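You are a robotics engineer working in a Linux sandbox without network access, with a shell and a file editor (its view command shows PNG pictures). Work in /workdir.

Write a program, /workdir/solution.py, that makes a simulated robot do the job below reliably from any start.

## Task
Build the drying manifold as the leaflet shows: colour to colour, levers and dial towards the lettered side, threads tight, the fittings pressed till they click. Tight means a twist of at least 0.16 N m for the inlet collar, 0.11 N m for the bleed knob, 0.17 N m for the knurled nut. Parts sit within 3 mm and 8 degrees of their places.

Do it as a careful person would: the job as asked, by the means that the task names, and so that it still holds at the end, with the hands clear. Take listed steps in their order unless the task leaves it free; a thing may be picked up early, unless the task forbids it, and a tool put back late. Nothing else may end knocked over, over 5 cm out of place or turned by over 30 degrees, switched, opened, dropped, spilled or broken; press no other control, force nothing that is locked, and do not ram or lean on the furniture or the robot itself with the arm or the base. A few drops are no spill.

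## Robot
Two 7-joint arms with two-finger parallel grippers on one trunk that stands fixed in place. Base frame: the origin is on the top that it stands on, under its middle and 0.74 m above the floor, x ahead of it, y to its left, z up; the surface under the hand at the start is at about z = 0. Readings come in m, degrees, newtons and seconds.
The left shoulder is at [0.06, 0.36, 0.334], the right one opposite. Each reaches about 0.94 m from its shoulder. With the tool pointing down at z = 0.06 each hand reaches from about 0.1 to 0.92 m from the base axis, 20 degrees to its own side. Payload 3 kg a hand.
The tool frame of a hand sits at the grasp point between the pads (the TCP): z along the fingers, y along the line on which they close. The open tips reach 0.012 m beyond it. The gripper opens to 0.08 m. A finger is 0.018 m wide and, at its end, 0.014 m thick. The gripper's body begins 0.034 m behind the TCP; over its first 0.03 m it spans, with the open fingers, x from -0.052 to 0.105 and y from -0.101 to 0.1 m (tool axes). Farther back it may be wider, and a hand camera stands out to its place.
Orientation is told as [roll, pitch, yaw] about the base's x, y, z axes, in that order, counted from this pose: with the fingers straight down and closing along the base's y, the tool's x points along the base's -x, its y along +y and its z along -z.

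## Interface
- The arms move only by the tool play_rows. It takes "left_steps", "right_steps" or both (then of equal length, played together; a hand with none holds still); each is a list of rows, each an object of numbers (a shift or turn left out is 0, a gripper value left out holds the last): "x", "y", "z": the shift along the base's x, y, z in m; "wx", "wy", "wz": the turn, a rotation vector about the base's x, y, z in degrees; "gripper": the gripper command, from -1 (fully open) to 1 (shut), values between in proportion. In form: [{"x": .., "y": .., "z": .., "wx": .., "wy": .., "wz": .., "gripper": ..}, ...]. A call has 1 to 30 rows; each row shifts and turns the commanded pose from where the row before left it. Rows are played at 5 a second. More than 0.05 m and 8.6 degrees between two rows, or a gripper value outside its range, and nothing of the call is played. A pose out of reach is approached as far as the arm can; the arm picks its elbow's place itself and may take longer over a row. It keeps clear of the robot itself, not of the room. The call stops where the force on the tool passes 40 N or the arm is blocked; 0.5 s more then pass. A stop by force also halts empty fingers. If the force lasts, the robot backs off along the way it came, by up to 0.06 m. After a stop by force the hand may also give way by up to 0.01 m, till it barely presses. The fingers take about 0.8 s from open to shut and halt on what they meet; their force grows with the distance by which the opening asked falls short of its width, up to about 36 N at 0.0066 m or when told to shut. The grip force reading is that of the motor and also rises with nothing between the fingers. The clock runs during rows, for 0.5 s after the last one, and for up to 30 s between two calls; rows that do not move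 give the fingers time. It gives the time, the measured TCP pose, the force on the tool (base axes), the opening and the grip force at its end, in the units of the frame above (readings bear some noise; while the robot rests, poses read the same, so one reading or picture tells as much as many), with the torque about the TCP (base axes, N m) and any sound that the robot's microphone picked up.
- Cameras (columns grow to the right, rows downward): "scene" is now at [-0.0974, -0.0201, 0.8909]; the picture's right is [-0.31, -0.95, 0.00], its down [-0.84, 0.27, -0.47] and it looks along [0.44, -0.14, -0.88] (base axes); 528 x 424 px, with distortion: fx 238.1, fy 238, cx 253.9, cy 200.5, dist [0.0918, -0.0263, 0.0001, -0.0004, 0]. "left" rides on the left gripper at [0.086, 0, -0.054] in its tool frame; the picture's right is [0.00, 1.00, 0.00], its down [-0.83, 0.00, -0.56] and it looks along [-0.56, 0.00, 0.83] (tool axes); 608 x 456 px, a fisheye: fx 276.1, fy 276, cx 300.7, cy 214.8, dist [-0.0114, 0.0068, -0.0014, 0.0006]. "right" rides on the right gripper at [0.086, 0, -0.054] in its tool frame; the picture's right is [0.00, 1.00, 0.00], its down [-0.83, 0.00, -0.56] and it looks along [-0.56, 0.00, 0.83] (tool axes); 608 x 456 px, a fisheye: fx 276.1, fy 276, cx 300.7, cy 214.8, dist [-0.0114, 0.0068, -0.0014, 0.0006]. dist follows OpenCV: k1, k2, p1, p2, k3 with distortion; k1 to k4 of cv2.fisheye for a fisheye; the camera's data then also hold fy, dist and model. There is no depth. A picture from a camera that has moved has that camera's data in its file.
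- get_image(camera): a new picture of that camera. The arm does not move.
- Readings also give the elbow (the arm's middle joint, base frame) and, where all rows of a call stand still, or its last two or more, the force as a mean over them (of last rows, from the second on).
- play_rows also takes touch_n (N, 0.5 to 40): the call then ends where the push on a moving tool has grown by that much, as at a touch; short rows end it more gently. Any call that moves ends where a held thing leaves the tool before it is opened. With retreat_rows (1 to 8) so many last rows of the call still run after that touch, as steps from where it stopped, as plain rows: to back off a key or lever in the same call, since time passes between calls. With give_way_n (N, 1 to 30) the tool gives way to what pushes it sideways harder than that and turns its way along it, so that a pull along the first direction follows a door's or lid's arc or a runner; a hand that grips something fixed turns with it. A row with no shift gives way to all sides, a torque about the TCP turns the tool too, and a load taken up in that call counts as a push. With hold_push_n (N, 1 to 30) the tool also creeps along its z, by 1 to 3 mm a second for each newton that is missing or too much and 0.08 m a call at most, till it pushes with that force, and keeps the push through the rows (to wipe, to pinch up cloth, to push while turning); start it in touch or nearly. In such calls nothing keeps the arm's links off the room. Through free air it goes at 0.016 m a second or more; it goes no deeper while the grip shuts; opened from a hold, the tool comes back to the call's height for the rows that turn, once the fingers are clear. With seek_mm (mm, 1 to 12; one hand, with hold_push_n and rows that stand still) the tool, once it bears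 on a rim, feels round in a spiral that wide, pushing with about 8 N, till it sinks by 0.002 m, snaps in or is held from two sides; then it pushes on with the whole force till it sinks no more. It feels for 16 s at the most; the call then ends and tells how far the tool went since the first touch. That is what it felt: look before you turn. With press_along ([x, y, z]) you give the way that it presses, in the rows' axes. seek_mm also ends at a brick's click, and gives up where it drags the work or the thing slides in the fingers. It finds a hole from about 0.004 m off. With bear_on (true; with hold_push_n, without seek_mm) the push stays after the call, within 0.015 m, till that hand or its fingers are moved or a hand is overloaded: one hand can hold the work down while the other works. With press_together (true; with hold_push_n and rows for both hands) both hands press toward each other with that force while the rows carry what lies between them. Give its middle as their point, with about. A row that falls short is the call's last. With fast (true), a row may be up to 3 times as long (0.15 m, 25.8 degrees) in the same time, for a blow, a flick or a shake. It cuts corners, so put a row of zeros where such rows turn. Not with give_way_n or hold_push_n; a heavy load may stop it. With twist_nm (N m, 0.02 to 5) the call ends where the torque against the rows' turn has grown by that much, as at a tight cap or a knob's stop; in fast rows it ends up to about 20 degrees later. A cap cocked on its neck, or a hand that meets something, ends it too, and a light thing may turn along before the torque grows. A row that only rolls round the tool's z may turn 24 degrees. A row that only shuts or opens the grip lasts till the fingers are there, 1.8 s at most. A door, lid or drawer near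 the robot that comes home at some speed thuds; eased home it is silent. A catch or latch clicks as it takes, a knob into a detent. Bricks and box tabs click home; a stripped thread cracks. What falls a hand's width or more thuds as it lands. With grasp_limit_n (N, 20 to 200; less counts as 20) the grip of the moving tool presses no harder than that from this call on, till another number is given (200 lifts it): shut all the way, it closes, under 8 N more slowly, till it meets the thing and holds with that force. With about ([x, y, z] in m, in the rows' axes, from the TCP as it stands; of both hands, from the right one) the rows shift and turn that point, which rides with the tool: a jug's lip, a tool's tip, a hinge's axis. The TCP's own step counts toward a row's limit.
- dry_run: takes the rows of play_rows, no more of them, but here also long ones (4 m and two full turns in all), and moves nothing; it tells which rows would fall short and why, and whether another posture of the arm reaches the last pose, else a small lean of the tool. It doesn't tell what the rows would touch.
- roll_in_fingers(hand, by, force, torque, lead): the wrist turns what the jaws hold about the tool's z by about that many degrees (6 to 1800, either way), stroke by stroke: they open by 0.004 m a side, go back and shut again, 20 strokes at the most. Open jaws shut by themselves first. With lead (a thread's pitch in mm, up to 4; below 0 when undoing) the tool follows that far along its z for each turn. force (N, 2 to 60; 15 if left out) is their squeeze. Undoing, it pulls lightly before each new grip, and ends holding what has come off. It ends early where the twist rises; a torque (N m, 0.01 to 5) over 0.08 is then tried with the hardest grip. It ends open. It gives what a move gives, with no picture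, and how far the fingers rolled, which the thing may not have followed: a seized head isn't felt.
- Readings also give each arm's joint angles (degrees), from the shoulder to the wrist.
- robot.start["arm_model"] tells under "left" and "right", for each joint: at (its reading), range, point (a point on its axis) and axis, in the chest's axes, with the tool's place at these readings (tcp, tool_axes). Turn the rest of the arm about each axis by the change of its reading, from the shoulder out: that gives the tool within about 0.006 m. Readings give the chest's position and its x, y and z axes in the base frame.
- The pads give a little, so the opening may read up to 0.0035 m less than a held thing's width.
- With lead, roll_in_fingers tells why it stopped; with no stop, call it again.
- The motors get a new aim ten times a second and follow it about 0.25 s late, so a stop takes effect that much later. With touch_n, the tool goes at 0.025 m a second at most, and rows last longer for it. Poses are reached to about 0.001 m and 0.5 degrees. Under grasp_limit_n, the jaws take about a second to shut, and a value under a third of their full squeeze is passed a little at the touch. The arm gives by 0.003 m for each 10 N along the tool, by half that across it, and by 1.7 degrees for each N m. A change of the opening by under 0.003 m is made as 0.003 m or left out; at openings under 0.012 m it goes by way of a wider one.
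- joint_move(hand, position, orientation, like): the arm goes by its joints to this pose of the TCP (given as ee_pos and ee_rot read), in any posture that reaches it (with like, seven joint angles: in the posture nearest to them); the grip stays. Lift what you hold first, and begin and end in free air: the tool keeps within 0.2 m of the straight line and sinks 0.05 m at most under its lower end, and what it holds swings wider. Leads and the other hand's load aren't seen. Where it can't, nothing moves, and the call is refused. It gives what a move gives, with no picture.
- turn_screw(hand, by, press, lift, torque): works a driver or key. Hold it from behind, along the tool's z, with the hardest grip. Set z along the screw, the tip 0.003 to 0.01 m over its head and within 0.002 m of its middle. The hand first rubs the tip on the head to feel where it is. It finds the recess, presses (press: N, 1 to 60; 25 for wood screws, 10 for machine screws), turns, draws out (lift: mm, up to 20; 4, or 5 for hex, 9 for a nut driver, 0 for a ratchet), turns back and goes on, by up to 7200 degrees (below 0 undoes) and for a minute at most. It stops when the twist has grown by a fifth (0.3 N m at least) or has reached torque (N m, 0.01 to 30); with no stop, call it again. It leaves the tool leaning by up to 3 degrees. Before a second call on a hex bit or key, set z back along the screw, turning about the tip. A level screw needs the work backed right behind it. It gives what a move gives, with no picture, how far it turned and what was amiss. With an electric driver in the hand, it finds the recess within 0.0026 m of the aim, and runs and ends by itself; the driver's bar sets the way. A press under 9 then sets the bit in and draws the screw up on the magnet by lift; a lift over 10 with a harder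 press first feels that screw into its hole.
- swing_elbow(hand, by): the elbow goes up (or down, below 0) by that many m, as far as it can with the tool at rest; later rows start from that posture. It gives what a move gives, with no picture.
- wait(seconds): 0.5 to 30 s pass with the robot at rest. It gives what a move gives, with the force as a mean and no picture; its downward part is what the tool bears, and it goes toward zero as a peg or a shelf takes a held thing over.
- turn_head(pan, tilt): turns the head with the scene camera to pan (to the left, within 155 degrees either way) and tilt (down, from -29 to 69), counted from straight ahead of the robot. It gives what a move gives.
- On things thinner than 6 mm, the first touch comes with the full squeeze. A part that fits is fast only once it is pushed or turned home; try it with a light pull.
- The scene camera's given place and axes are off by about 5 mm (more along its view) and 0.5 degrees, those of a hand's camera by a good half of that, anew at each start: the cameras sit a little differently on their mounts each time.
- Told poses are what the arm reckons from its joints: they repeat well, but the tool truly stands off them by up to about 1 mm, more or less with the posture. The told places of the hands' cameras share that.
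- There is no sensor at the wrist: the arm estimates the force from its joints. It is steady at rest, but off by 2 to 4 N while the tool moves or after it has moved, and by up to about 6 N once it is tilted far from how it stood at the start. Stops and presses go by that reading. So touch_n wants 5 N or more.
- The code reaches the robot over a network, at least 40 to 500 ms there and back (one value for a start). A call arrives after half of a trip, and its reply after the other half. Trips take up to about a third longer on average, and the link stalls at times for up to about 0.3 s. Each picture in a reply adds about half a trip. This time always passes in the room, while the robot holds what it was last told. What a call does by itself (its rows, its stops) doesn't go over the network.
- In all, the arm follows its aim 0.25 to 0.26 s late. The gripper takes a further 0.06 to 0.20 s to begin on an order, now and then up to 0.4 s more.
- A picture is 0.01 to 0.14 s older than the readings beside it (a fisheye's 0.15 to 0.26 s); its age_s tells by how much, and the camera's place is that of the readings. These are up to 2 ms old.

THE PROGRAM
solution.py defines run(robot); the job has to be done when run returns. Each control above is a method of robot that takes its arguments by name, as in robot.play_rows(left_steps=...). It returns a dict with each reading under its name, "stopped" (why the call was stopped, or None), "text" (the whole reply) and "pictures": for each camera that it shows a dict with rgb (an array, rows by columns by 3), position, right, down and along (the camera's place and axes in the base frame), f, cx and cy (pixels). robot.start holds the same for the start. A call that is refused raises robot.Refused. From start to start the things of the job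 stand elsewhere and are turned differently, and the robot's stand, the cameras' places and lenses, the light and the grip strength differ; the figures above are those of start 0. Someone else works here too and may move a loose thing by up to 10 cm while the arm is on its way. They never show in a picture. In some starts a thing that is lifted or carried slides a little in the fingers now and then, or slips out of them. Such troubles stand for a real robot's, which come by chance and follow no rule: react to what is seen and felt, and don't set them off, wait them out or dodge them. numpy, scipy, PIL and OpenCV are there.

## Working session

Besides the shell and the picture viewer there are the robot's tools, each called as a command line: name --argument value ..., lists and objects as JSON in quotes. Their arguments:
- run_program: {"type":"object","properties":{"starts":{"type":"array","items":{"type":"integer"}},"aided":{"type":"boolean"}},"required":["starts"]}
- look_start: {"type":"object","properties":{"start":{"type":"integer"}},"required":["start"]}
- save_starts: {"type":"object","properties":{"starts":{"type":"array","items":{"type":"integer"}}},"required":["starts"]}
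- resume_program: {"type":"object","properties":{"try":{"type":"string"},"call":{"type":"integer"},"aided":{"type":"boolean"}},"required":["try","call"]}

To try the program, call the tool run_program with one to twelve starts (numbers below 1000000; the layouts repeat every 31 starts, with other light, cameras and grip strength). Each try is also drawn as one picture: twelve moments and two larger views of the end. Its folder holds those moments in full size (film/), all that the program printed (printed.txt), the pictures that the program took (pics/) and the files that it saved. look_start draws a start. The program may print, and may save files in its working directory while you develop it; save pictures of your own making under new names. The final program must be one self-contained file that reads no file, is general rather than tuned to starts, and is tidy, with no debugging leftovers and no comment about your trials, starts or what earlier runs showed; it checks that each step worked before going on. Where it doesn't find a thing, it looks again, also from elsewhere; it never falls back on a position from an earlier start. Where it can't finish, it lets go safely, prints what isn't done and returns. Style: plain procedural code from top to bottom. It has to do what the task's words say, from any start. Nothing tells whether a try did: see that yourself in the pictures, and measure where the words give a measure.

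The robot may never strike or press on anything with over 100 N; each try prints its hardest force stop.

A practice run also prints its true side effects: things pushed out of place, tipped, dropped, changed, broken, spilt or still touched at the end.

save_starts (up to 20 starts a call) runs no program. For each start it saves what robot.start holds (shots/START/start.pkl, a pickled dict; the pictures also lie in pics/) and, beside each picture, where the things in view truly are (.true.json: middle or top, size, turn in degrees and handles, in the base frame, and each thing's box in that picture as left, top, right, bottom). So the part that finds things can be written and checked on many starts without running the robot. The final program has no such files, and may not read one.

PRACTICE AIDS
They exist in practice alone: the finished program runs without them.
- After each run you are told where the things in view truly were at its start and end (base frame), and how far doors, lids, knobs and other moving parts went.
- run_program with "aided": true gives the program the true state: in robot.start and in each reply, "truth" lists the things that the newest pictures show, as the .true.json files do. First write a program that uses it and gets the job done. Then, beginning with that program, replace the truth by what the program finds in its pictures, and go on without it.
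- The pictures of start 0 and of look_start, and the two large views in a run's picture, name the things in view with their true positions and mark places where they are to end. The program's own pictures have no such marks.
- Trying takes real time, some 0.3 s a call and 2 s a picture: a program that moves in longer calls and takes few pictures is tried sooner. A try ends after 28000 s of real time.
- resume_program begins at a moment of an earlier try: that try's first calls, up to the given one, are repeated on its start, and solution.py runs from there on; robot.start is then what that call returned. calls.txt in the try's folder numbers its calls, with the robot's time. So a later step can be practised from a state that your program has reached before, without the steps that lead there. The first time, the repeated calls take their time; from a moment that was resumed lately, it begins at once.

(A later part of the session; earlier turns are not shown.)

```bash
cd /workdir; cat dev/parts/20_camera.py dev/parts/30_fit.py dev/parts/35_bench.py
```

```text
# ---------------------------------------------------------------- cameras

def project(view, points):
    """The pixels at which a view shows these points."""
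    seen = (points - view['pose'][:3, 3]) @ view['pose'][:3, :3]
    radius, depth, k = length(seen[..., :2]) + 1e-12, seen[..., 2], view['dist']
    if view['model'] == 'fisheye':
        angle = np.arctan2(radius, depth)
        square = angle * angle
        scale = angle * (1 + square * (k[0] + square * (k[1] + square * (k[2] + square * k[3])))) / radius
    else:
        depth = np.maximum(depth, 0.6 * radius)
        square = (radius / depth) ** 2
        scale = (1 + square * (k[0] + square * (k[1] + square * k[4]))) / depth
    return seen[..., :2] * scale[..., None] * (view['f'], view['fy']) + (view['cx'], view['cy'])


def sample(image, pixels):
    """The image's values at these pixels, 0 outside it."""
    grid = np.asarray(pixels, np.float32).reshape(-1, pixels.shape[-2], 2)
    values = cv2.remap(image, grid, None, cv2.INTER_LINEAR)
    return values.reshape(pixels.shape[:-1] + image.shape[2:])


def photograph(camera):
    view = dict(state['robot'].get_image(camera=camera)['pictures'][camera], camera=camera)
    view['told'] = shift(view['position'])
    view['told'][:3, :3] = np.stack([view['right'], view['down'], view['along']], axis=1)
    view['hand'] = placed(hand_shape(width(camera))[:3], tool(camera)) if camera in HANDS else []
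    return develop(view)


# Each paint: its hue and how far that may stray, its ranges of saturation and brightness, the weight of its
# edges, and how it stands out: by its colour, by being darker, or by any contrast.
PAINTS = {
    'red': (0, 10, (0.48, 2), (0.1, 9), 1, 'colour'),
    'yellow': (45, 9, (0.62, 2), (0.15, 9), 1, 'colour'),
    'green': (125, 40, (0.3, 2), (0.08, 9), 1, 'colour'),
    'blue': (222, 25, (0.36, 2), (0.1, 9), 1, 'colour'),
    'orange': (18, 8, (0.58, 2), (0.15, 9), 1, 'colour'),
    'wood': (37, 9, (0.24, 0.6), (0.2, 9), 1, 'colour'),
    'rack': (25, 6, (0.35, 0.66), (0.15, 9), 0.5, 'contrast'),
    'brass': (42, 12, (0.62, 2), (0.12, 9), 1.5, 'colour'),
    'coloured': (0, 999, (0.3, 2), (0.05, 9), 1, 'colour'),
    'black': (0, 999, (-1, 0.5), (-1, 0.33), 1, 'darker'),
    'slate': (0, 999, (-1, 0.35), (-1, 0.55), 1, 'contrast'),
    'steel': (0, 999, (-1, 0.27), (0.14, 9), 1, 'contrast'),
    'white': (0, 999, (-1, 0.2), (0.4, 9), 1, 'contrast'),
    'pleats': (0, 999, (-1, 0.45), (0.15, 9), 0.5, 'contrast'),
    'lever': (0, 999, (-1, 0.4), (0.15, 9), 0.7, 'contrast'),
    'face': (0, 999, (-1, 0.7), (0.14, 9), 0.7, 'contrast'),
    'mirror': (0, 999, (-1, 2), (-1, 9), 0.4, 'contrast'),
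    'gap': (0, 999, (-1, 2), (-1, 9), 1, 'contrast'),
    'hole': (0, 999, (-1, 2), (-1, 9), 2.5, 'darker')}


def painted(view, paint):
    """A map of how much each pixel looks like this paint."""
    if paint not in view['paints']:
        hue, stray, (pale, rich), (dark, bright) = PAINTS[paint][:4]
        hues, saturation, value = np.moveaxis(cv2.cvtColor(view['colours'] / 255, cv2.COLOR_RGB2HSV), -1, 0)
        inside = np.min([(stray - abs((hues - hue + 180) % 360 - 180)) / 6, (saturation - pale) / 0.12,
                         (rich - saturation) / 0.12, (value - dark) / 0.1, (bright - value) / 0.1], axis=0)
        view['paints'][paint] = np.uint8(255 * np.clip(0.5 + inside, 0, 1))
    return view['paints'][paint]


def in_sight(view, points, screens=()):
    """Which points lie in the picture, hidden neither by the camera's own hand nor by the screens."""
    pixels = project(view, points)
    rows, columns = view['rgb'].shape[:2]
    inside = ((pixels > 3) & (pixels < (columns - 4, rows - 4))).all(axis=1)
    inside &= length(pixels - (view['cx'], view['cy'])) < 1.04 * view['f']
    eye = view['pose'][:3, 3]
    distance = length(points - eye)
    return inside & (cast(view['hand'] + list(screens), eye, unit(points - eye))[1] > distance - 2.5 * MM)


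def balance(views, points, colour):
    """The gains that give the surface at these points this colour."""
    seen = np.vstack([sample(view['rgb'], project(view, points))[in_sight(view, points)] for view in views])
    return np.float32(colour / np.maximum(np.median(seen, axis=0), 10))


def develop(view):
    """Applies what is known of the camera's mount and colour cast to a view."""
    lens = cameras[view['camera']]
    view['pose'] = view['told'] @ nudge(lens['mount'])
    view['colours'] = cv2.GaussianBlur(np.float32(view['rgb']), (0, 0), 0.7) * lens['gains']
    view['tones'], view['paints'] = np.log(view['colours'] + 20), {}
    grey = view['tones'].mean(axis=2)
    view['detail'] = cv2.GaussianBlur(grey, (0, 0), 1.5) - cv2.GaussianBlur(grey, (0, 0), 6)
    return view


# ---------------------------------------------------------------- fitting shapes to pictures

def outline(shape, eye, spacing):
    """Points along the edges of a shape that show from eye, with their outward directions and their paints."""
    facing = frame(eye, middle_of(shape) - eye, (0.31, 0.53, 0.79))[:3, :3]
    points, along, owners = [], [], []
    for index, each in enumerate(shape):
        corners = each['corners']
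        seen = (corners - eye) @ facing
        flat = seen[:, :2] * (seen[0, 2] / seen[:, 2:])
        loop = cv2.convexHull(np.float32(flat / MM), returnPoints=False)[:, 0]
        onward = np.roll(loop, -1)
        sides = length(flat[onward] - flat[loop])
        run = np.cumsum(sides)
        count = max(12, int(run[-1] / spacing))
        at = (np.arange(count) + 0.5) * run[-1] / count
        side = np.searchsorted(run, at)
        along.append((corners[onward] - corners[loop])[side])
        points.append(corners[onward[side]] - along[-1] * ((run[side] - at) / sides[side])[:, None])
        owners += [index] * count
    points = np.vstack(points)
    outward = unit(cross(np.vstack(along), points - eye))
    both = np.vstack([points - 0.4 * MM * outward, points + 0.9 * MM * outward])
    inside, outside = cast(shape, eye, both - eye)[0].reshape(2, -1)
    paints = np.array([each['paint'] for each in shape] + [''])
    keep = (inside == owners) & (paints[inside] != paints[outside])
    return points[keep], outward[keep], paints[inside[keep]]


def solve(residual, give, drift):
    """The step that makes residual small, with outliers set aside; give and drift hold it near its origin."""
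    first = residual(np.zeros(len(give)))
    slopes = np.stack([(residual(step * 1e-3) - first) / 1e-3 for step in np.diag(give)], axis=1)
    step = np.zeros(len(give))
    for scale in (4, 2, 1, 0.7, 0.7, 0.7):
        weighted = slopes.T / (1 + ((first + slopes @ step) / scale) ** 2)
        step = -np.linalg.solve(weighted @ slopes + 4 * np.eye(len(give)), weighted @ first + 4 * drift / give)
    return step * give


def nudge(step):
    """The pose change for three shifts (m) and three turns (degrees)."""
    return shift(step[:3]) @ turn(step[3:6], length(step[3:6]))


def marks(shape, pose, view, screens, spacing):
    """A shape's edge points in a view: in its own frame, as pixels, their normals, their paints, and the share hidden."""
    points, outward, paints = outline(shape, apply(inverse(pose), view['pose'][:3, 3]), spacing)
    keep = in_sight(view, apply(pose, points + MM * outward), screens)
    pixels, beside = project(view, apply(pose, np.stack([points[keep], (points + 0.1 * MM * outward)[keep]])))
    return points[keep], pixels, unit(beside - pixels), paints[keep], (~keep).sum()


def edge_strength(view, paint, pixels, normals, margin):
    """How much these pixels look like the border of something of this paint, from 0 up."""
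    inner, outer = pixels - margin * normals, pixels + margin * normals
    step = sample(view['tones'], outer) - sample(view['tones'], inner)
    kind = PAINTS[paint][5]
    strength = np.maximum(step.sum(axis=-1) / 1.73, 0) if kind == 'darker' else length(step)
    strength = strength * sample(painted(view, paint), inner - normals) / 255
    if kind == 'colour':
        strength = strength * (1 - sample(painted(view, paint), outer + normals) / 300)
    return strength


def edges(shape, pose, view, screens, reach):
    """The shape's edge points with the pixels where the view shows them, their normals and their weights."""
    points, pixels, normals, paints, _ = marks(shape, pose, view, screens, size_of(shape) / 30)
    offsets = np.arange(-reach, reach + 0.1, 0.5)
    weights = np.zeros(len(points))
    for paint in set(paints):
        own = paints == paint
        across = normals[own][:, None]
        strength = edge_strength(view, paint, pixels[own][:, None] + offsets[:, None] * across, across, 1)
        best = (strength * (1 - 0.5 * (offsets / reach) ** 2)).argmax(axis=1)
        near = strength * (abs(offsets - offsets[best][:, None]) < 1.6)
        peak = np.maximum(near - 0.6 * near.max(axis=1, keepdims=True), 0)
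        pixels[own] += across[:, 0] * (peak @ offsets / (peak.sum(axis=1) + 1e-9))[:, None]
        weights[own] = np.clip(near.max(axis=1) / 0.25 - 0.15, 0, 1) * min(1, PAINTS[paint][4])
    return points, pixels, normals, weights


def misfit(view, pose, found):
    points, pixels, normals, weights = found
    return ((project(view, apply(pose, points)) - pixels) * normals).sum(axis=1) * weights


def refine(shape, pose, views, screens, give, reaches=(6, 4, 3, 2), axes=np.eye(4)):
    """The pose moved so that the shape's edges meet those in the views.

    give tells how far it may go along and round each of the axes, in m and degrees."""
    about = shift(apply(pose, middle_of(shape)) - axes[:3, 3]) @ axes
    moved, drift = lambda step: about @ nudge(step) @ inverse(about) @ pose, np.zeros(6)
    for reach in reaches:
        found = [edges(shape, moved(drift), view, screens, reach) for view in views]
        drift = drift + solve(lambda step: np.concatenate(
            [misfit(view, moved(drift + step), each) for view, each in zip(views, found)]), np.array(give), drift)
    return moved(drift)


def likeness(shape, pose, views, screens, shifts=np.zeros((1, 3)), slack=0.0):
    """How well the views show the shape at this pose, from 0 to 1, for each of the shifts."""
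    middle = apply(pose, middle_of(shape))
    agreed, asked = np.zeros(len(shifts)), 12.0
    for view in views:
        _, pixels, normals, paints, hidden = marks(shape, pose, view, screens, size_of(shape) / 14)
        agreed, asked = agreed + 0.15 * hidden, asked + 0.5 * hidden
        slide = project(view, middle + shifts) - project(view, middle)
        margin = 1.5 + slack * view['f'] / length(middle - view['pose'][:3, 3])
        for paint in set(paints):
            own = paints == paint
            spots = pixels[own] + slide[:, None]
            along = normals[own] @ [[0, 1], [-1, 0]] * margin
            clutter = length(sample(view['tones'], spots + along) - sample(view['tones'], spots - along))
            strength = edge_strength(view, paint, spots, normals[own], margin) - 0.6 * clutter
            agreed += PAINTS[paint][4] * np.clip(strength / 0.3, 0, 1).sum(axis=1)
            asked += PAINTS[paint][4] * own.sum()
    return agreed / asked


def search(shape, poses, views, screens, span, step):
    """For each pose the best of its shifts on a level grid, with its likeness; the best first."""
    line = np.arange(-span, span + step / 2, step)
    shifts = np.array([(x, y, 0) for x in line for y in line])
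    results = []
    for pose in poses:
        scores = likeness(shape, pose, views, screens, shifts, step / 2)
        results.append((scores.max(), shift(shifts[scores.argmax()]) @ pose))
    return sorted(results, key=lambda result: -result[0])


# ---------------------------------------------------------------- the block, the board and what stands round them

def level_grid(middle, half_x, half_y, cell):
    xs, ys = np.arange(-half_x, half_x, cell), np.arange(-half_y, half_y, cell)
    return middle + np.stack(np.broadcast_arrays(xs[:, None], ys[None], 0), axis=-1)


def sight_kit(view):
    """The rough poses of the block and the board in the head's picture, or None."""
    table = level_grid(np.array([0.42, 0, BLOCK_TOP]), 0.3, 0.65, 4 * MM)
    cameras['scene']['gains'] = balance([view], table[::5, ::5].reshape(-1, 3), np.array([135, 135, 128]))
    develop(view)
    orange = cv2.GaussianBlur(np.float32(sample(painted(view, 'orange'), project(view, table))), (0, 0), 14)
    middle = table.reshape(-1, 3)[orange.argmax()]
    score, block = search(BLOCK_FACE, [shift(middle) @ turn(UP, yaw) for yaw in range(0, 360, 4)],
                          [view], [], 0.06, 5 * MM)[0]
    if score < 0.35:
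        return None
    block = refine(BLOCK_FACE, block, [view], [], (0.01, 0.01, 1e-6, 1e-3, 1e-3, 4), (3, 2, 2))
    beneath = shift([block[0, 3], block[1, 3], BOARD_TOP])
    board = search(BOARD, [beneath @ turn(UP, yaw) for yaw in range(-40, 41, 2)], [view],
                   placed(BLOCK_BODY, block), 0.12, 5 * MM)[0][1]
    return block, refine(BOARD, board, [view], placed(BLOCK_BODY, block), (0.01, 0.01, 1e-6, 1e-3, 1e-3, 2), (3, 2, 2))


def calibrate(hand, views, block):
    """Finds the hand camera's colour cast and true mount from its views of the block; gives the block's pose."""
    lens = cameras[hand]
    wood = apply(block, [(x, y, BOARD_TOP - BLOCK_TOP) for x in (-0.11, -0.095, 0.095, 0.11)
                         for y in np.arange(-0.3, 0.3, 0.01)])
    lens['gains'] = balance(views, wood, np.array([170, 144, 104]))
    for view in views:
        develop(view)
    block = search(BLOCK_FACE, [block @ turn(UP, yaw) for yaw in (-3, -1.5, 0, 1.5, 3)], views, [], 0.024, 3 * MM)[0][1]
    give, drift = np.array([5 * MM] * 3 + [0.6] * 3 + [0.01, 0.01, 0.7 * MM, 0.1, 0.1, 3, 1]), np.zeros(13)

    def mounted(unknowns):
        return [dict(view, pose=view['told'] @ nudge(unknowns)) for view in views]

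    def residual(unknowns):
        return np.concatenate([misfit(view, block @ nudge(unknowns[6:]), each) + unknowns[12] * each[3]
                               for view, each in zip(mounted(unknowns), found)])

    for reach in (9, 7, 5, 3, 2.5, 2.5):
        found = [edges(BLOCK_FACE, block @ nudge(drift[6:]), view, [], reach) for view in mounted(drift)]
        drift = drift + solve(lambda step: residual(drift + step), give, drift)
    lens['mount'] = drift[:6]
    for view in views:
        develop(view)
    return block @ nudge(drift[6:])


def fixtures():
    """Everything that stands on the table, but for the parts."""
    return (placed(BOARD + LEAFLET, world['board']) + placed(BLOCK, world['block']) + world['cloths']
            + [each for hand in HANDS for each in placed(ARM_FOOT, shift(arms[hand]['points'][0] * (1, 1, 0)))])


def near(pieces, point, distance):
    return [each for each in pieces if (each['normals'] @ point + each['offsets']).max() < distance]


def heights(pieces, points):
    """The height of the topmost piece over each point; 0 where there is only the table."""
    top = np.zeros(points.shape[:-1])
    for each in pieces:
        low, high = each['corners'].min(axis=0), each['corners'].max(axis=0)
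        over = (points[..., 0] >= low[0]) & (points[..., 0] <= high[0]) & (points[..., 1] >= low[1]) & (points[..., 1] <= high[1])
        rise = each['normals'][:, 2:] + 1e-9
        level = -(each['normals'][:, :2] @ points[over][:, :2].T + each['offsets'][:, None]) / rise
        upper = np.where(rise > 0, level, 9).min(axis=0)
        top[over] = np.maximum(top[over], upper * (upper > np.where(rise < 0, level, -9).max(axis=0)))
    return top


def gathered(views, image_of, points, screens=()):
    """What each view shows at these points, NaN where it doesn't show them."""
    flat = points.reshape(-1, 3)
    layers = []
    for view in views:
        values = np.float32(sample(image_of(view), project(view, points)))
        values[~in_sight(view, flat, screens).reshape(points.shape[:-1])] = np.nan
        layers.append(values)
    return np.ma.masked_invalid(layers)


def find_cloths(pair):
    """Convex pieces round the large coloured things beside the board, from two views taken side by side."""
    grid = level_grid(pair[0]['pose'][:3, 3] * (1, 1, 0), 0.26, 0.2, 4 * MM)
    levels, unlike = np.arange(0, 0.11, 3 * MM), []
    for level in levels:
        one, two = gathered(pair, lambda view: view['detail'], grid + UP * level).filled(0)
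        alike, first, second = (cv2.GaussianBlur(product, (0, 0), 3) for product in (one * two, one * one, two * two))
        unlike.append(1 - alike / np.sqrt(first * second + 1e-10))
    grid[..., 2] = levels[cv2.medianBlur(np.uint8(np.argmin(unlike, axis=0)), 7)]
    colour = gathered(pair, lambda view: painted(view, 'coloured'), grid)
    rich = (colour.filled(0).min(axis=0) > 128) & (heights(fixtures(), grid) == 0)
    count, labels = cv2.connectedComponents(cv2.morphologyEx(np.uint8(rich), cv2.MORPH_OPEN, np.ones((9, 9))))
    grid[..., 2] *= cv2.erode(np.uint8(~colour.mask.any(axis=0)), np.ones((11, 11)))
    tops = [grid[labels == label] + UP * MM for label in range(1, count)]
    return [piece(np.vstack([top, top * (1, 1, 0)]) / MM, None) for top in tops]
```

```bash
cd /workdir; cat dev/parts/40_parts.py dev/parts/50_motion.py dev/parts/55_look.py
```

```text
# ---------------------------------------------------------------- finding the parts

def family(kind):
    return kind.split()[-1]


def postures(kind):
    """The ways in which a part can rest on a level surface, as rotations."""
    standing = {'valve': range(0, 360, 45), 'gauge': range(0, 180, 15), 'eye': range(0, 180, 10)}.get(family(kind), [0])
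    ways = [turn(UP, yaw) for yaw in standing]
    if kind not in ('eye', 'gauge', 'filter'):
        ways += [turn(UP, yaw) @ turn(AHEAD, 180) for yaw in standing]
    rolls = (68, -68) if family(kind) == 'valve' else (0,)
    return ways + [turn(UP, yaw) @ turn(SIDEWAYS, 90) @ turn(UP, roll) for yaw in range(0, 360, 15) for roll in rolls]


def resting(shape, rotation, point):
    """The pose of a shape that is turned like this and rests on a level surface at point."""
    middle = apply(rotation, middle_of(shape))
    return shift(point - np.r_[middle[:2], apply(rotation, corners_of(shape))[:, 2].min()]) @ rotation


def body(part):
    return placed(SHAPES[part['kind']], part['pose'])


def centre(part):
    return apply(part['pose'], middle_of(SHAPES[part['kind']]))


def surroundings(*but):
    return fixtures() + [each for part in world['parts'] if part['pose'] is not None
                         and not any(part is other for other in but) for each in body(part)]


def views_of(point, views, screens, count):
    """The nearest views that show the space round a point."""
    ring = point + np.array([(0, 0, 0), (0.012, 0, 0), (-0.012, 0, 0), (0, 0.012, 0), (0, -0.012, 0)])
    showing = [view for view in views if in_sight(view, ring, screens).sum() >= 3]
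    return sorted(showing, key=lambda view: length(view['pose'][:3, 3] - point))[:count]


def salience(view, paint):
    """A map of where a part of this paint may be.

    Bare metal shows as a grey patch on something else, or as edges of several directions close together."""
    patches = painted(view, paint) / np.float32(255)
    if paint != 'steel':
        return patches
    dx, dy = (cv2.Sobel(view['tones'], cv2.CV_32F, *order) / 8 for order in ((1, 0), (0, 1)))
    damping = ((dx * dx + dy * dy).sum(axis=2) + 0.05 ** 2) * 255 / (cv2.dilate(painted(view, paint), np.ones((3, 3))) + 1.0)
    xx, xy, yy = (cv2.GaussianBlur((a * b).sum(axis=2) / damping, (0, 0), 7) for a, b in ((dx, dx), (dx, dy), (dy, dy)))
    alone = cv2.GaussianBlur(patches, (0, 0), 5) - 1.5 * cv2.GaussianBlur(patches, (0, 0), 24)
    return np.maximum(2 * (xx + yy - np.hypot(xx - yy, 2 * xy)), alone)


def supports():
    return placed(BOARD, world['board']) + placed(BLOCK_BODY, world['block'])


def find_spots(views, paints, middle, half_x, half_y):
    """For each paint the points, a little above the surface, where a part of it may be."""
    grid = level_grid(middle, half_x, half_y, 3 * MM)
    solid = surroundings()
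    ground = heights(solid, grid)
    grid[..., 2] = ground + 0.008
    free = ground <= heights(supports(), grid) + MM
    weights = [in_sight(view, grid.reshape(-1, 3), solid).reshape(free.shape) / length(grid - view['pose'][:3, 3]) ** 5
               for view in views]
    spots = {}
    for paint in paints:
        fused = sum(weight * sample(salience(view, paint), project(view, grid)) for view, weight in zip(views, weights))
        fused = cv2.GaussianBlur(np.float32(free * fused / (sum(weights) + 10)), (0, 0), 2.2)
        spots[paint] = grid[(fused >= cv2.dilate(fused, np.ones((11, 11)))) & (fused > 0.28)]
    return spots


def on_rack(level):
    return BOARD_TOP + MM < level < BLOCK_TOP - 0.01


def groundings(shape, pose):
    """The pose raised or lowered onto each surface that lies under the shape's middle; a stem may stand in a rack."""
    under = level_grid(apply(pose, shape[0]['corners'].mean(axis=0)), 3 * MM, 3 * MM, 5.9 * MM)
    grounds = set(heights(supports(), under).round(3).ravel())
    if on_rack(max(grounds)) and pose[2, 2] > 0.9 and pose[2, 3] < max(grounds) - 4 * MM:
        grounds = [RACK_FLOOR]
    return [raised(pose, ground - apply(pose, corners_of(shape))[:, 2].min()) for ground in grounds]


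def settle(shape, pose, views, screens):
    """Refines a resting part's pose; it may lean only where it lies over a step."""
    pose = refine(shape, pose, views, screens, (5 * MM, 5 * MM, 1e-6, 1e-3, 1e-3, 10), (6, 4))
    inner = apply(pose, 0.9 * corners_of(shape) + 0.1 * middle_of(shape))
    if len(views) > 1 and np.ptp(heights(supports(), inner)) > MM:
        return refine(shape, pose, views, screens, (5 * MM, 5 * MM, 3 * MM, 10, 10, 10), (5, 5, 4, 3, 2))
    return refine(shape, pose, views, screens, (5 * MM, 5 * MM, 1e-6, 1e-3, 1e-3, 10), (3, 2))


def belief(kind, pose, views, screens):
    """A find's likeness, less where it lies on the block or where the fingers have closed on nothing."""
    middle = apply(pose, middle_of(SHAPES[kind]))
    odd = heights(supports(), middle[None])[0] > BLOCK_TOP - MM or any(length(middle - miss) < 0.01 for miss in world['misses'])
    return likeness(SHAPES[kind], pose, views, screens)[0] - 0.15 * odd


def best_at(kind, spot, views, screens):
    """The likeliest pose of a part of this kind near a spot, with its likeness."""
    shape = SHAPES[kind]
    ground = heights(supports(), spot[None])[0]
    poses = [resting(shape, way, np.r_[spot[:2], ground]) for way in postures(kind)]
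    if on_rack(ground):
        poses += [resting(shape, way, np.r_[spot[:2], RACK_FLOOR]) for way in postures(kind) if way[2, 2] > 0.9]
    found = search(shape, poses, views[:1], screens, 3 * MM * (4 + int(size_of(shape) / 0.014)), 3 * MM)
    poses = [pose for _, pose in found[:5]] + [pose for _, pose in found[5:] if abs(pose[2, 2]) > 0.9][:3]
    if kind == 'gauge':
        poses += [pose @ turn(UP, 180) for pose in poses]
    found = search(shape, [each for pose in poses for each in groundings(shape, pose)], views[:3], screens, 9 * MM, 3 * MM)
    poses = [settle(shape, pose, views, screens) for score, pose in found[:3] if score > max(0.3, 0.8 * found[0][0])]
    return max([(belief(kind, pose, views, screens), pose) for pose in poses], key=lambda result: result[0], default=(0, None))


def paint_of(kind):
    return {'filter': 'black', 'eye': 'black', 'nut': 'steel', 'knob': 'steel', 'gauge': 'steel'}.get(kind, SHAPES[kind][0]['paint'])


def overlaps(kind, pose):
    """Whether a part at this pose would lie inside something else than the board."""
    solid = surroundings()[len(BOARD):]
    return any(near(solid, each['corners'].mean(axis=0), -MM) for each in placed(SHAPES[kind], pose))


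def find_parts(views, middle, half_x, half_y):
    """Gives a pose to each part without one that the views show in this area."""
    for metal in (False, True):
        kinds = sorted({part['kind'] for part in world['parts'] if part['pose'] is None
                        and (paint_of(part['kind']) == 'steel') == metal})
        finds = []
        for paint, spots in find_spots(views, set(map(paint_of, kinds)), middle, half_x, half_y).items():
            for spot in spots:
                screens = near(surroundings(), spot, 0.07)
                showing = views_of(spot + UP * 0.01, views, screens, 4)
                finds += [(*best_at(kind, spot, showing, screens), kind) for kind in kinds
                          if showing and paint_of(kind) == paint]
        for score, pose, kind in sorted(finds, key=lambda find: -find[0]):
            part = next((part for part in world['parts'] if part['kind'] == kind and part['pose'] is None), None)
            if part and score > LIKE_ENOUGH and not overlaps(kind, pose):
                part.update(pose=pose, score=score)


# ---------------------------------------------------------------- moving

CRUISE = 0.135
PARKED = np.array([-20.0, -25, -28, 142, -13, 61, -9])


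class Setback(Exception):
    """A step didn't work."""


def require(condition, trouble):
    if not condition:
        raise Setback(trouble)


def command(name, **arguments):
    state['reading'] = getattr(state['robot'], name)(**arguments)
    state['clicks'] += any(sound in str(state['reading'].get('heard')) for sound in ('snap', 'click'))
    return state['reading']


def width(hand):
    return state['reading'][hand + '_width']


def row_of(step, twist):
    return {key: float(value) for key, value in zip(('x', 'y', 'z', 'wx', 'wy', 'wz'), np.r_[step, twist])}


def rows_along(start, path):
    rows = []
    for pose in path:
        step, twist = gap(start, pose)
        count = int(max(length(step) / 0.048, length(twist) / 8.4)) + 1
        rows += [row_of(step / count, twist / count) for _ in range(count)]
        start = pose
    return rows


def still(count):
    return [{'x': 0.0} for _ in range(count)]


def play(hand, rows, **options):
    for first in range(0, len(rows), 30):
        reply = command('play_rows', **{hand + '_steps': rows[first:first + 30]}, **options)
        if reply['stopped']:
            break
    return reply


def move(hand, path, opening=None, **options):
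    """Goes through the poses of path and tells whether the tool arrived."""
    rows = rows_along(tool(hand), path) + still(2)
    if opening is not None:
        rows[0]['gripper'] = 1 - opening / 0.04
    play(hand, rows, **options)
    distance, angle = apart(tool(hand), path[-1])
    return distance < 4 * MM and angle < 3


def feel(hand, goal, force=6):
    """Goes to goal unless something is in the way; a first stop may be noise, so it tries once more."""
    return move(hand, [goal], touch_n=force) or move(hand, [goal], touch_n=force)


def jaws(hand, opening):
    play(hand, [{'gripper': 1 - opening / 0.04}] + still(1))


def backed(pose, by):
    return pose @ shift(-UP * by)


def held_by(hand):
    return next((part for part in world['parts'] if part['hand'] == hand), None)


def lift_needed(shape, pose):
    """How far a shape that rides on the tool has to be raised from this pose to pass over everything."""
    lift = max(0, CRUISE - apply(pose, corners_of(shape))[:, 2].min())
    while 'board' in world and clearance(placed(shape, raised(pose, lift)), placed(LEAFLET, world['board'])) < 0.015:
        lift += 0.02
    return lift


def crossing(hand, start, goal, long_way):
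    """Poses that lead from start to goal round the arm's own foot, rolling the short or the long way."""
    swing = angle_between(start[:3, 2], goal[:3, 2])
    axis = cross(start[:3, 2], goal[:3, 2]) + 1e-9 * AHEAD
    rest = inverse(turn(axis, swing) @ start) @ goal
    roll = heading(rest[:3, 0])
    roll -= 360 * np.sign(roll) * long_way
    foot = arms[hand]['points'][0][:2]
    count = int(max(apart(start, goal)[0] / 0.095, np.hypot(swing, roll) / 24.5)) + 1
    path = []
    for part in np.linspace(0, 1, count + 1):
        pose = turn(axis, swing * part) @ start @ turn(UP, roll * part)
        pose[:3, 3] = start[:3, 3] + part * (goal[:3, 3] - start[:3, 3])
        pose[:2, 3] = foot + unit(pose[:2, 3] - foot) * max(0.31 * (0 < part < 1), length(pose[:2, 3] - foot))
        path.append(pose)
    return path


def allowed(hand, path):
    """Whether the robot itself finds a path in reach."""
    rows = [row_of(*gap(a, b)) for a, b in zip([tool(hand)] + path, path)]
    return 'every row is in reach' in state['robot'].dry_run(**{hand + '_steps': rows[:30]})


def route(hand, goal, onward=(), ask=False):
    """A path up, over everything and down to goal from which the arm can go on through more poses; or None.

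    Close to the arm's own foot the tool comes and goes along its own axis."""
    part = held_by(hand)
    shape = hand_shape(0.08) + (placed(SHAPES[part['kind']], part['hold']) if part else [])
    start, end = (backed(pose, 0.1 * (length(pose[:2, 3] - arms[hand]['points'][0][:2]) < 0.22)) for pose in (tool(hand), goal))
    for long_way in (False, True):
        path = crossing(hand, start, end, long_way)
        lifts = np.array([lift_needed(shape, pose) for pose in path])
        levels = lifts + [pose[2, 3] for pose in path]
        levels = np.minimum(np.maximum.accumulate(levels), np.maximum.accumulate(levels[::-1])[::-1])
        path = [raised(pose, level - pose[2, 3]) for pose, level in zip(path, levels)] + [goal]
        if follow(hand, path + list(onward), joints(hand)) and (not ask or allowed(hand, path + list(onward))):
            return path
    return None


def travel(hand, goal, opening=None, onward=()):
    """Takes the tool over everything to goal, feeling its way down at the end."""
    path = route(hand, goal, onward, True)
    require(path, 'out of reach')
    if goal[2, 3] > CRUISE + 0.04:
        require(move(hand, path, opening), 'stopped on the way')
    else:
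        require(move(hand, path[:-1], opening) and feel(hand, goal), 'stopped on the way')


def park(hand):
    """Takes a hand out to its own side, and untwists the arm if need be."""
    side = 1 if hand == 'left' else -1
    spot = tool_down([0.33, 0.68 * side, 0.33], 30 * side)
    if abs(joints(hand) - PARKED).max() < 40 and apart(tool(hand), spot)[0] < 0.01:
        return
    path = route(hand, spot)
    if not (path and move(hand, path)) or abs(joints(hand) - PARKED).max() >= 40:
        move(hand, [raised(tool(hand), max(0, 0.33 - tool(hand)[2, 3]))])
        command('joint_move', hand=hand, position=spot[:3, 3].tolist(), orientation=[0, 0, 30 * side], like=PARKED.tolist())


# ---------------------------------------------------------------- looking

CAMERA_AT = np.array([0.086, 0, -0.054])
CAMERA_ALONG = np.array([-0.56, 0, 0.83])


def strain(hand, point):
    """How far a point lies from the distance at which the arm works best."""
    return abs(length(point[:2] - arms[hand]['points'][0][:2]) - 0.48)


def look_from(hand, eye, yaw, pitch):
    """A view from as near to eye as the arm gets, or None."""
    pose = tool_down(eye, yaw, pitch) @ shift(-CAMERA_AT)
    inward = unit(np.r_[0.42, 0.25 if hand == 'left' else -0.25, pose[2, 3]] - pose[:3, 3])
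    for step in np.arange(0, 0.15, 0.02):
        path = route(hand, shift(inward * step) @ pose)
        if path:
            move(hand, path, 0.08)
            return photograph(hand)
    return None


def look_at(point, count=2, first_yaw=0):
    """Close views of a point from sides that differ."""
    screens = [each for each in surroundings() if not near([each], point, 0.012)] + placed(BLOCK_BODY, world['block'])
    ring = point + np.array([(0, 0, 0), (0.02, 0, 0), (-0.02, 0, 0), (0, 0.02, 0), (0, -0.02, 0)])
    options = []
    for hand, yaw, pitch, distance in itertools.product(HANDS, range(first_yaw, first_yaw + 360, 30), (-15, 0, 15, 30), (0.17, 0.21, 0.26)):
        pose = tool_down(point, yaw, pitch) @ shift(-CAMERA_AT - CAMERA_ALONG * distance)
        eye = apply(pose, CAMERA_AT)
        if lift_needed(hand_shape(0.08), pose) < 0.012:
            hidden = (cast(screens, eye, unit(ring - eye))[1] < length(ring - eye) - 5 * MM).sum()
            options.append((hidden + 20 * distance + abs(pitch - 5) / 20 + 6 * strain(hand, point), hand, pose, unit(eye - point)))
    views, sides = [], []
    for _, hand, pose, side in sorted(options, key=lambda option: option[0])[:150]:
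        if len(views) < count and all(angle_between(side, other) > 40 for other in sides):
            if route(hand, pose):
                park(OTHER[hand])
                path = route(hand, pose, ask=True)
                if path and move(hand, path, 0.08):
                    views.append(photograph(hand))
                    sides.append(side)
    require(views, 'it cannot be looked at')
    return views


def seat_of(part):
    return world['block'] @ part['seat']


def place_block(block):
    """Notes the block's pose; what sits in it goes along."""
    for part in world['parts']:
        if part['seater'] and part['pose'] is not None:
            part['pose'] = block @ inverse(world['block']) @ part['pose']
    world['block'] = block


def sight_block(views, screens):
    block = refine(BLOCK_FACE, world['block'], views, screens, (3 * MM, 3 * MM, 1e-6, 1e-3, 1e-3, 1.5), (8, 5, 3, 2.5))
    require(likeness(BLOCK_FACE, block, views, screens)[0] > 0.35, 'the block is not where it was')
    place_block(block)


# The survey's views: ahead and aside of the board's middle, height, yaw and pitch; the first two see the cloths.
SURVEY = [(0.14, 0.37, 0.28, 90, 25), (0.08, 0.37, 0.28, 90, 25), (0.07, 0.27, 0.24, 0, 20), (-0.08, 0.27, 0.24, 0, 34),
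          (-0.085, 0.08, 0.24, 0, 34), (0.085, 0.08, 0.24, 0, 15), (0.05, 0.06, 0.21, 80, 15), (0.05, 0.13, 0.21, -90, 5)]


def sweep(hand, stations):
    """One hand's views over its half of the board."""
    side = 1 if hand == 'left' else -1
    park(OTHER[hand])
    views = [look_from(hand, world['board'][:3, 3] * (1, 1, 0) + (x, side * y, z), side * yaw, pitch)
             for x, y, z, yaw, pitch in stations]
    return [view for view in views if view]


def survey():
    """Finds the block, the board, the cloths and the parts, and calibrates the hands' cameras."""
    for hand in HANDS:
        move(hand, [raised(tool(hand), max(0, 0.33 - tool(hand)[2, 3]))])
        park(hand)
    found = sight_kit(photograph('scene'))
    require(found, 'the block is not in sight')
    place_block(found[0])
    world['board'] = found[1]
    views = {hand: sweep(hand, SURVEY) for hand in HANDS}
    for hand in HANDS:
        place_block(calibrate(hand, views[hand], found[0]))
    both = views['left'] + views['right']
    sight_block(both, [])
    world['board'] = refine(BOARD, world['board'], both, placed(BLOCK_BODY, world['block']),
                            (0.01, 0.01, 1e-6, 1e-3, 1e-3, 2), (16, 10, 6, 3))
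    world['cloths'] = [each for hand in HANDS for each in find_cloths(views[hand][:2])]
    find_parts(both, world['board'][:3, 3] + 0.02 * AHEAD, 0.3, 0.4)


def confirm(part, views, enough):
    """Fits a part anew where it is thought to be; it loses its pose if the views don't show it there."""
    spot = centre(part)
    screens = near(surroundings(part), spot, 0.09)
    known = settle(SHAPES[part['kind']], part['pose'], views, screens)
    score, pose = max((belief(part['kind'], known, views, screens), known),
                      best_at(part['kind'], spot, views, screens), key=lambda result: result[0])
    part.update(pose=None, last=spot)
    if score > enough and not overlaps(part['kind'], pose):
        part.update(pose=pose, score=score)


def locate(part):
    """Looks closely at a part; if it isn't where it was seen last, looks for it nearby and then everywhere."""
    for search_round in range(4):
        if part['pose'] is None and search_round < 2 and part['last'] is not None:
            views = look_at(part['last'], 3, 15 * search_round)
            find_parts(views, part['last'], 0.15, 0.15)
        if part['pose'] is None:
            views = [view for hand in HANDS for view in sweep(hand, SURVEY[2:])]
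            find_parts(views, world['board'][:3, 3] + 0.02 * AHEAD, 0.36, 0.45)
        if part['pose'] is not None:
            confirm(part, look_at(centre(part), 2, 15 * search_round), SURE - 0.04 * search_round)
        if part['pose'] is not None:
            return
    raise Setback('not found')
```

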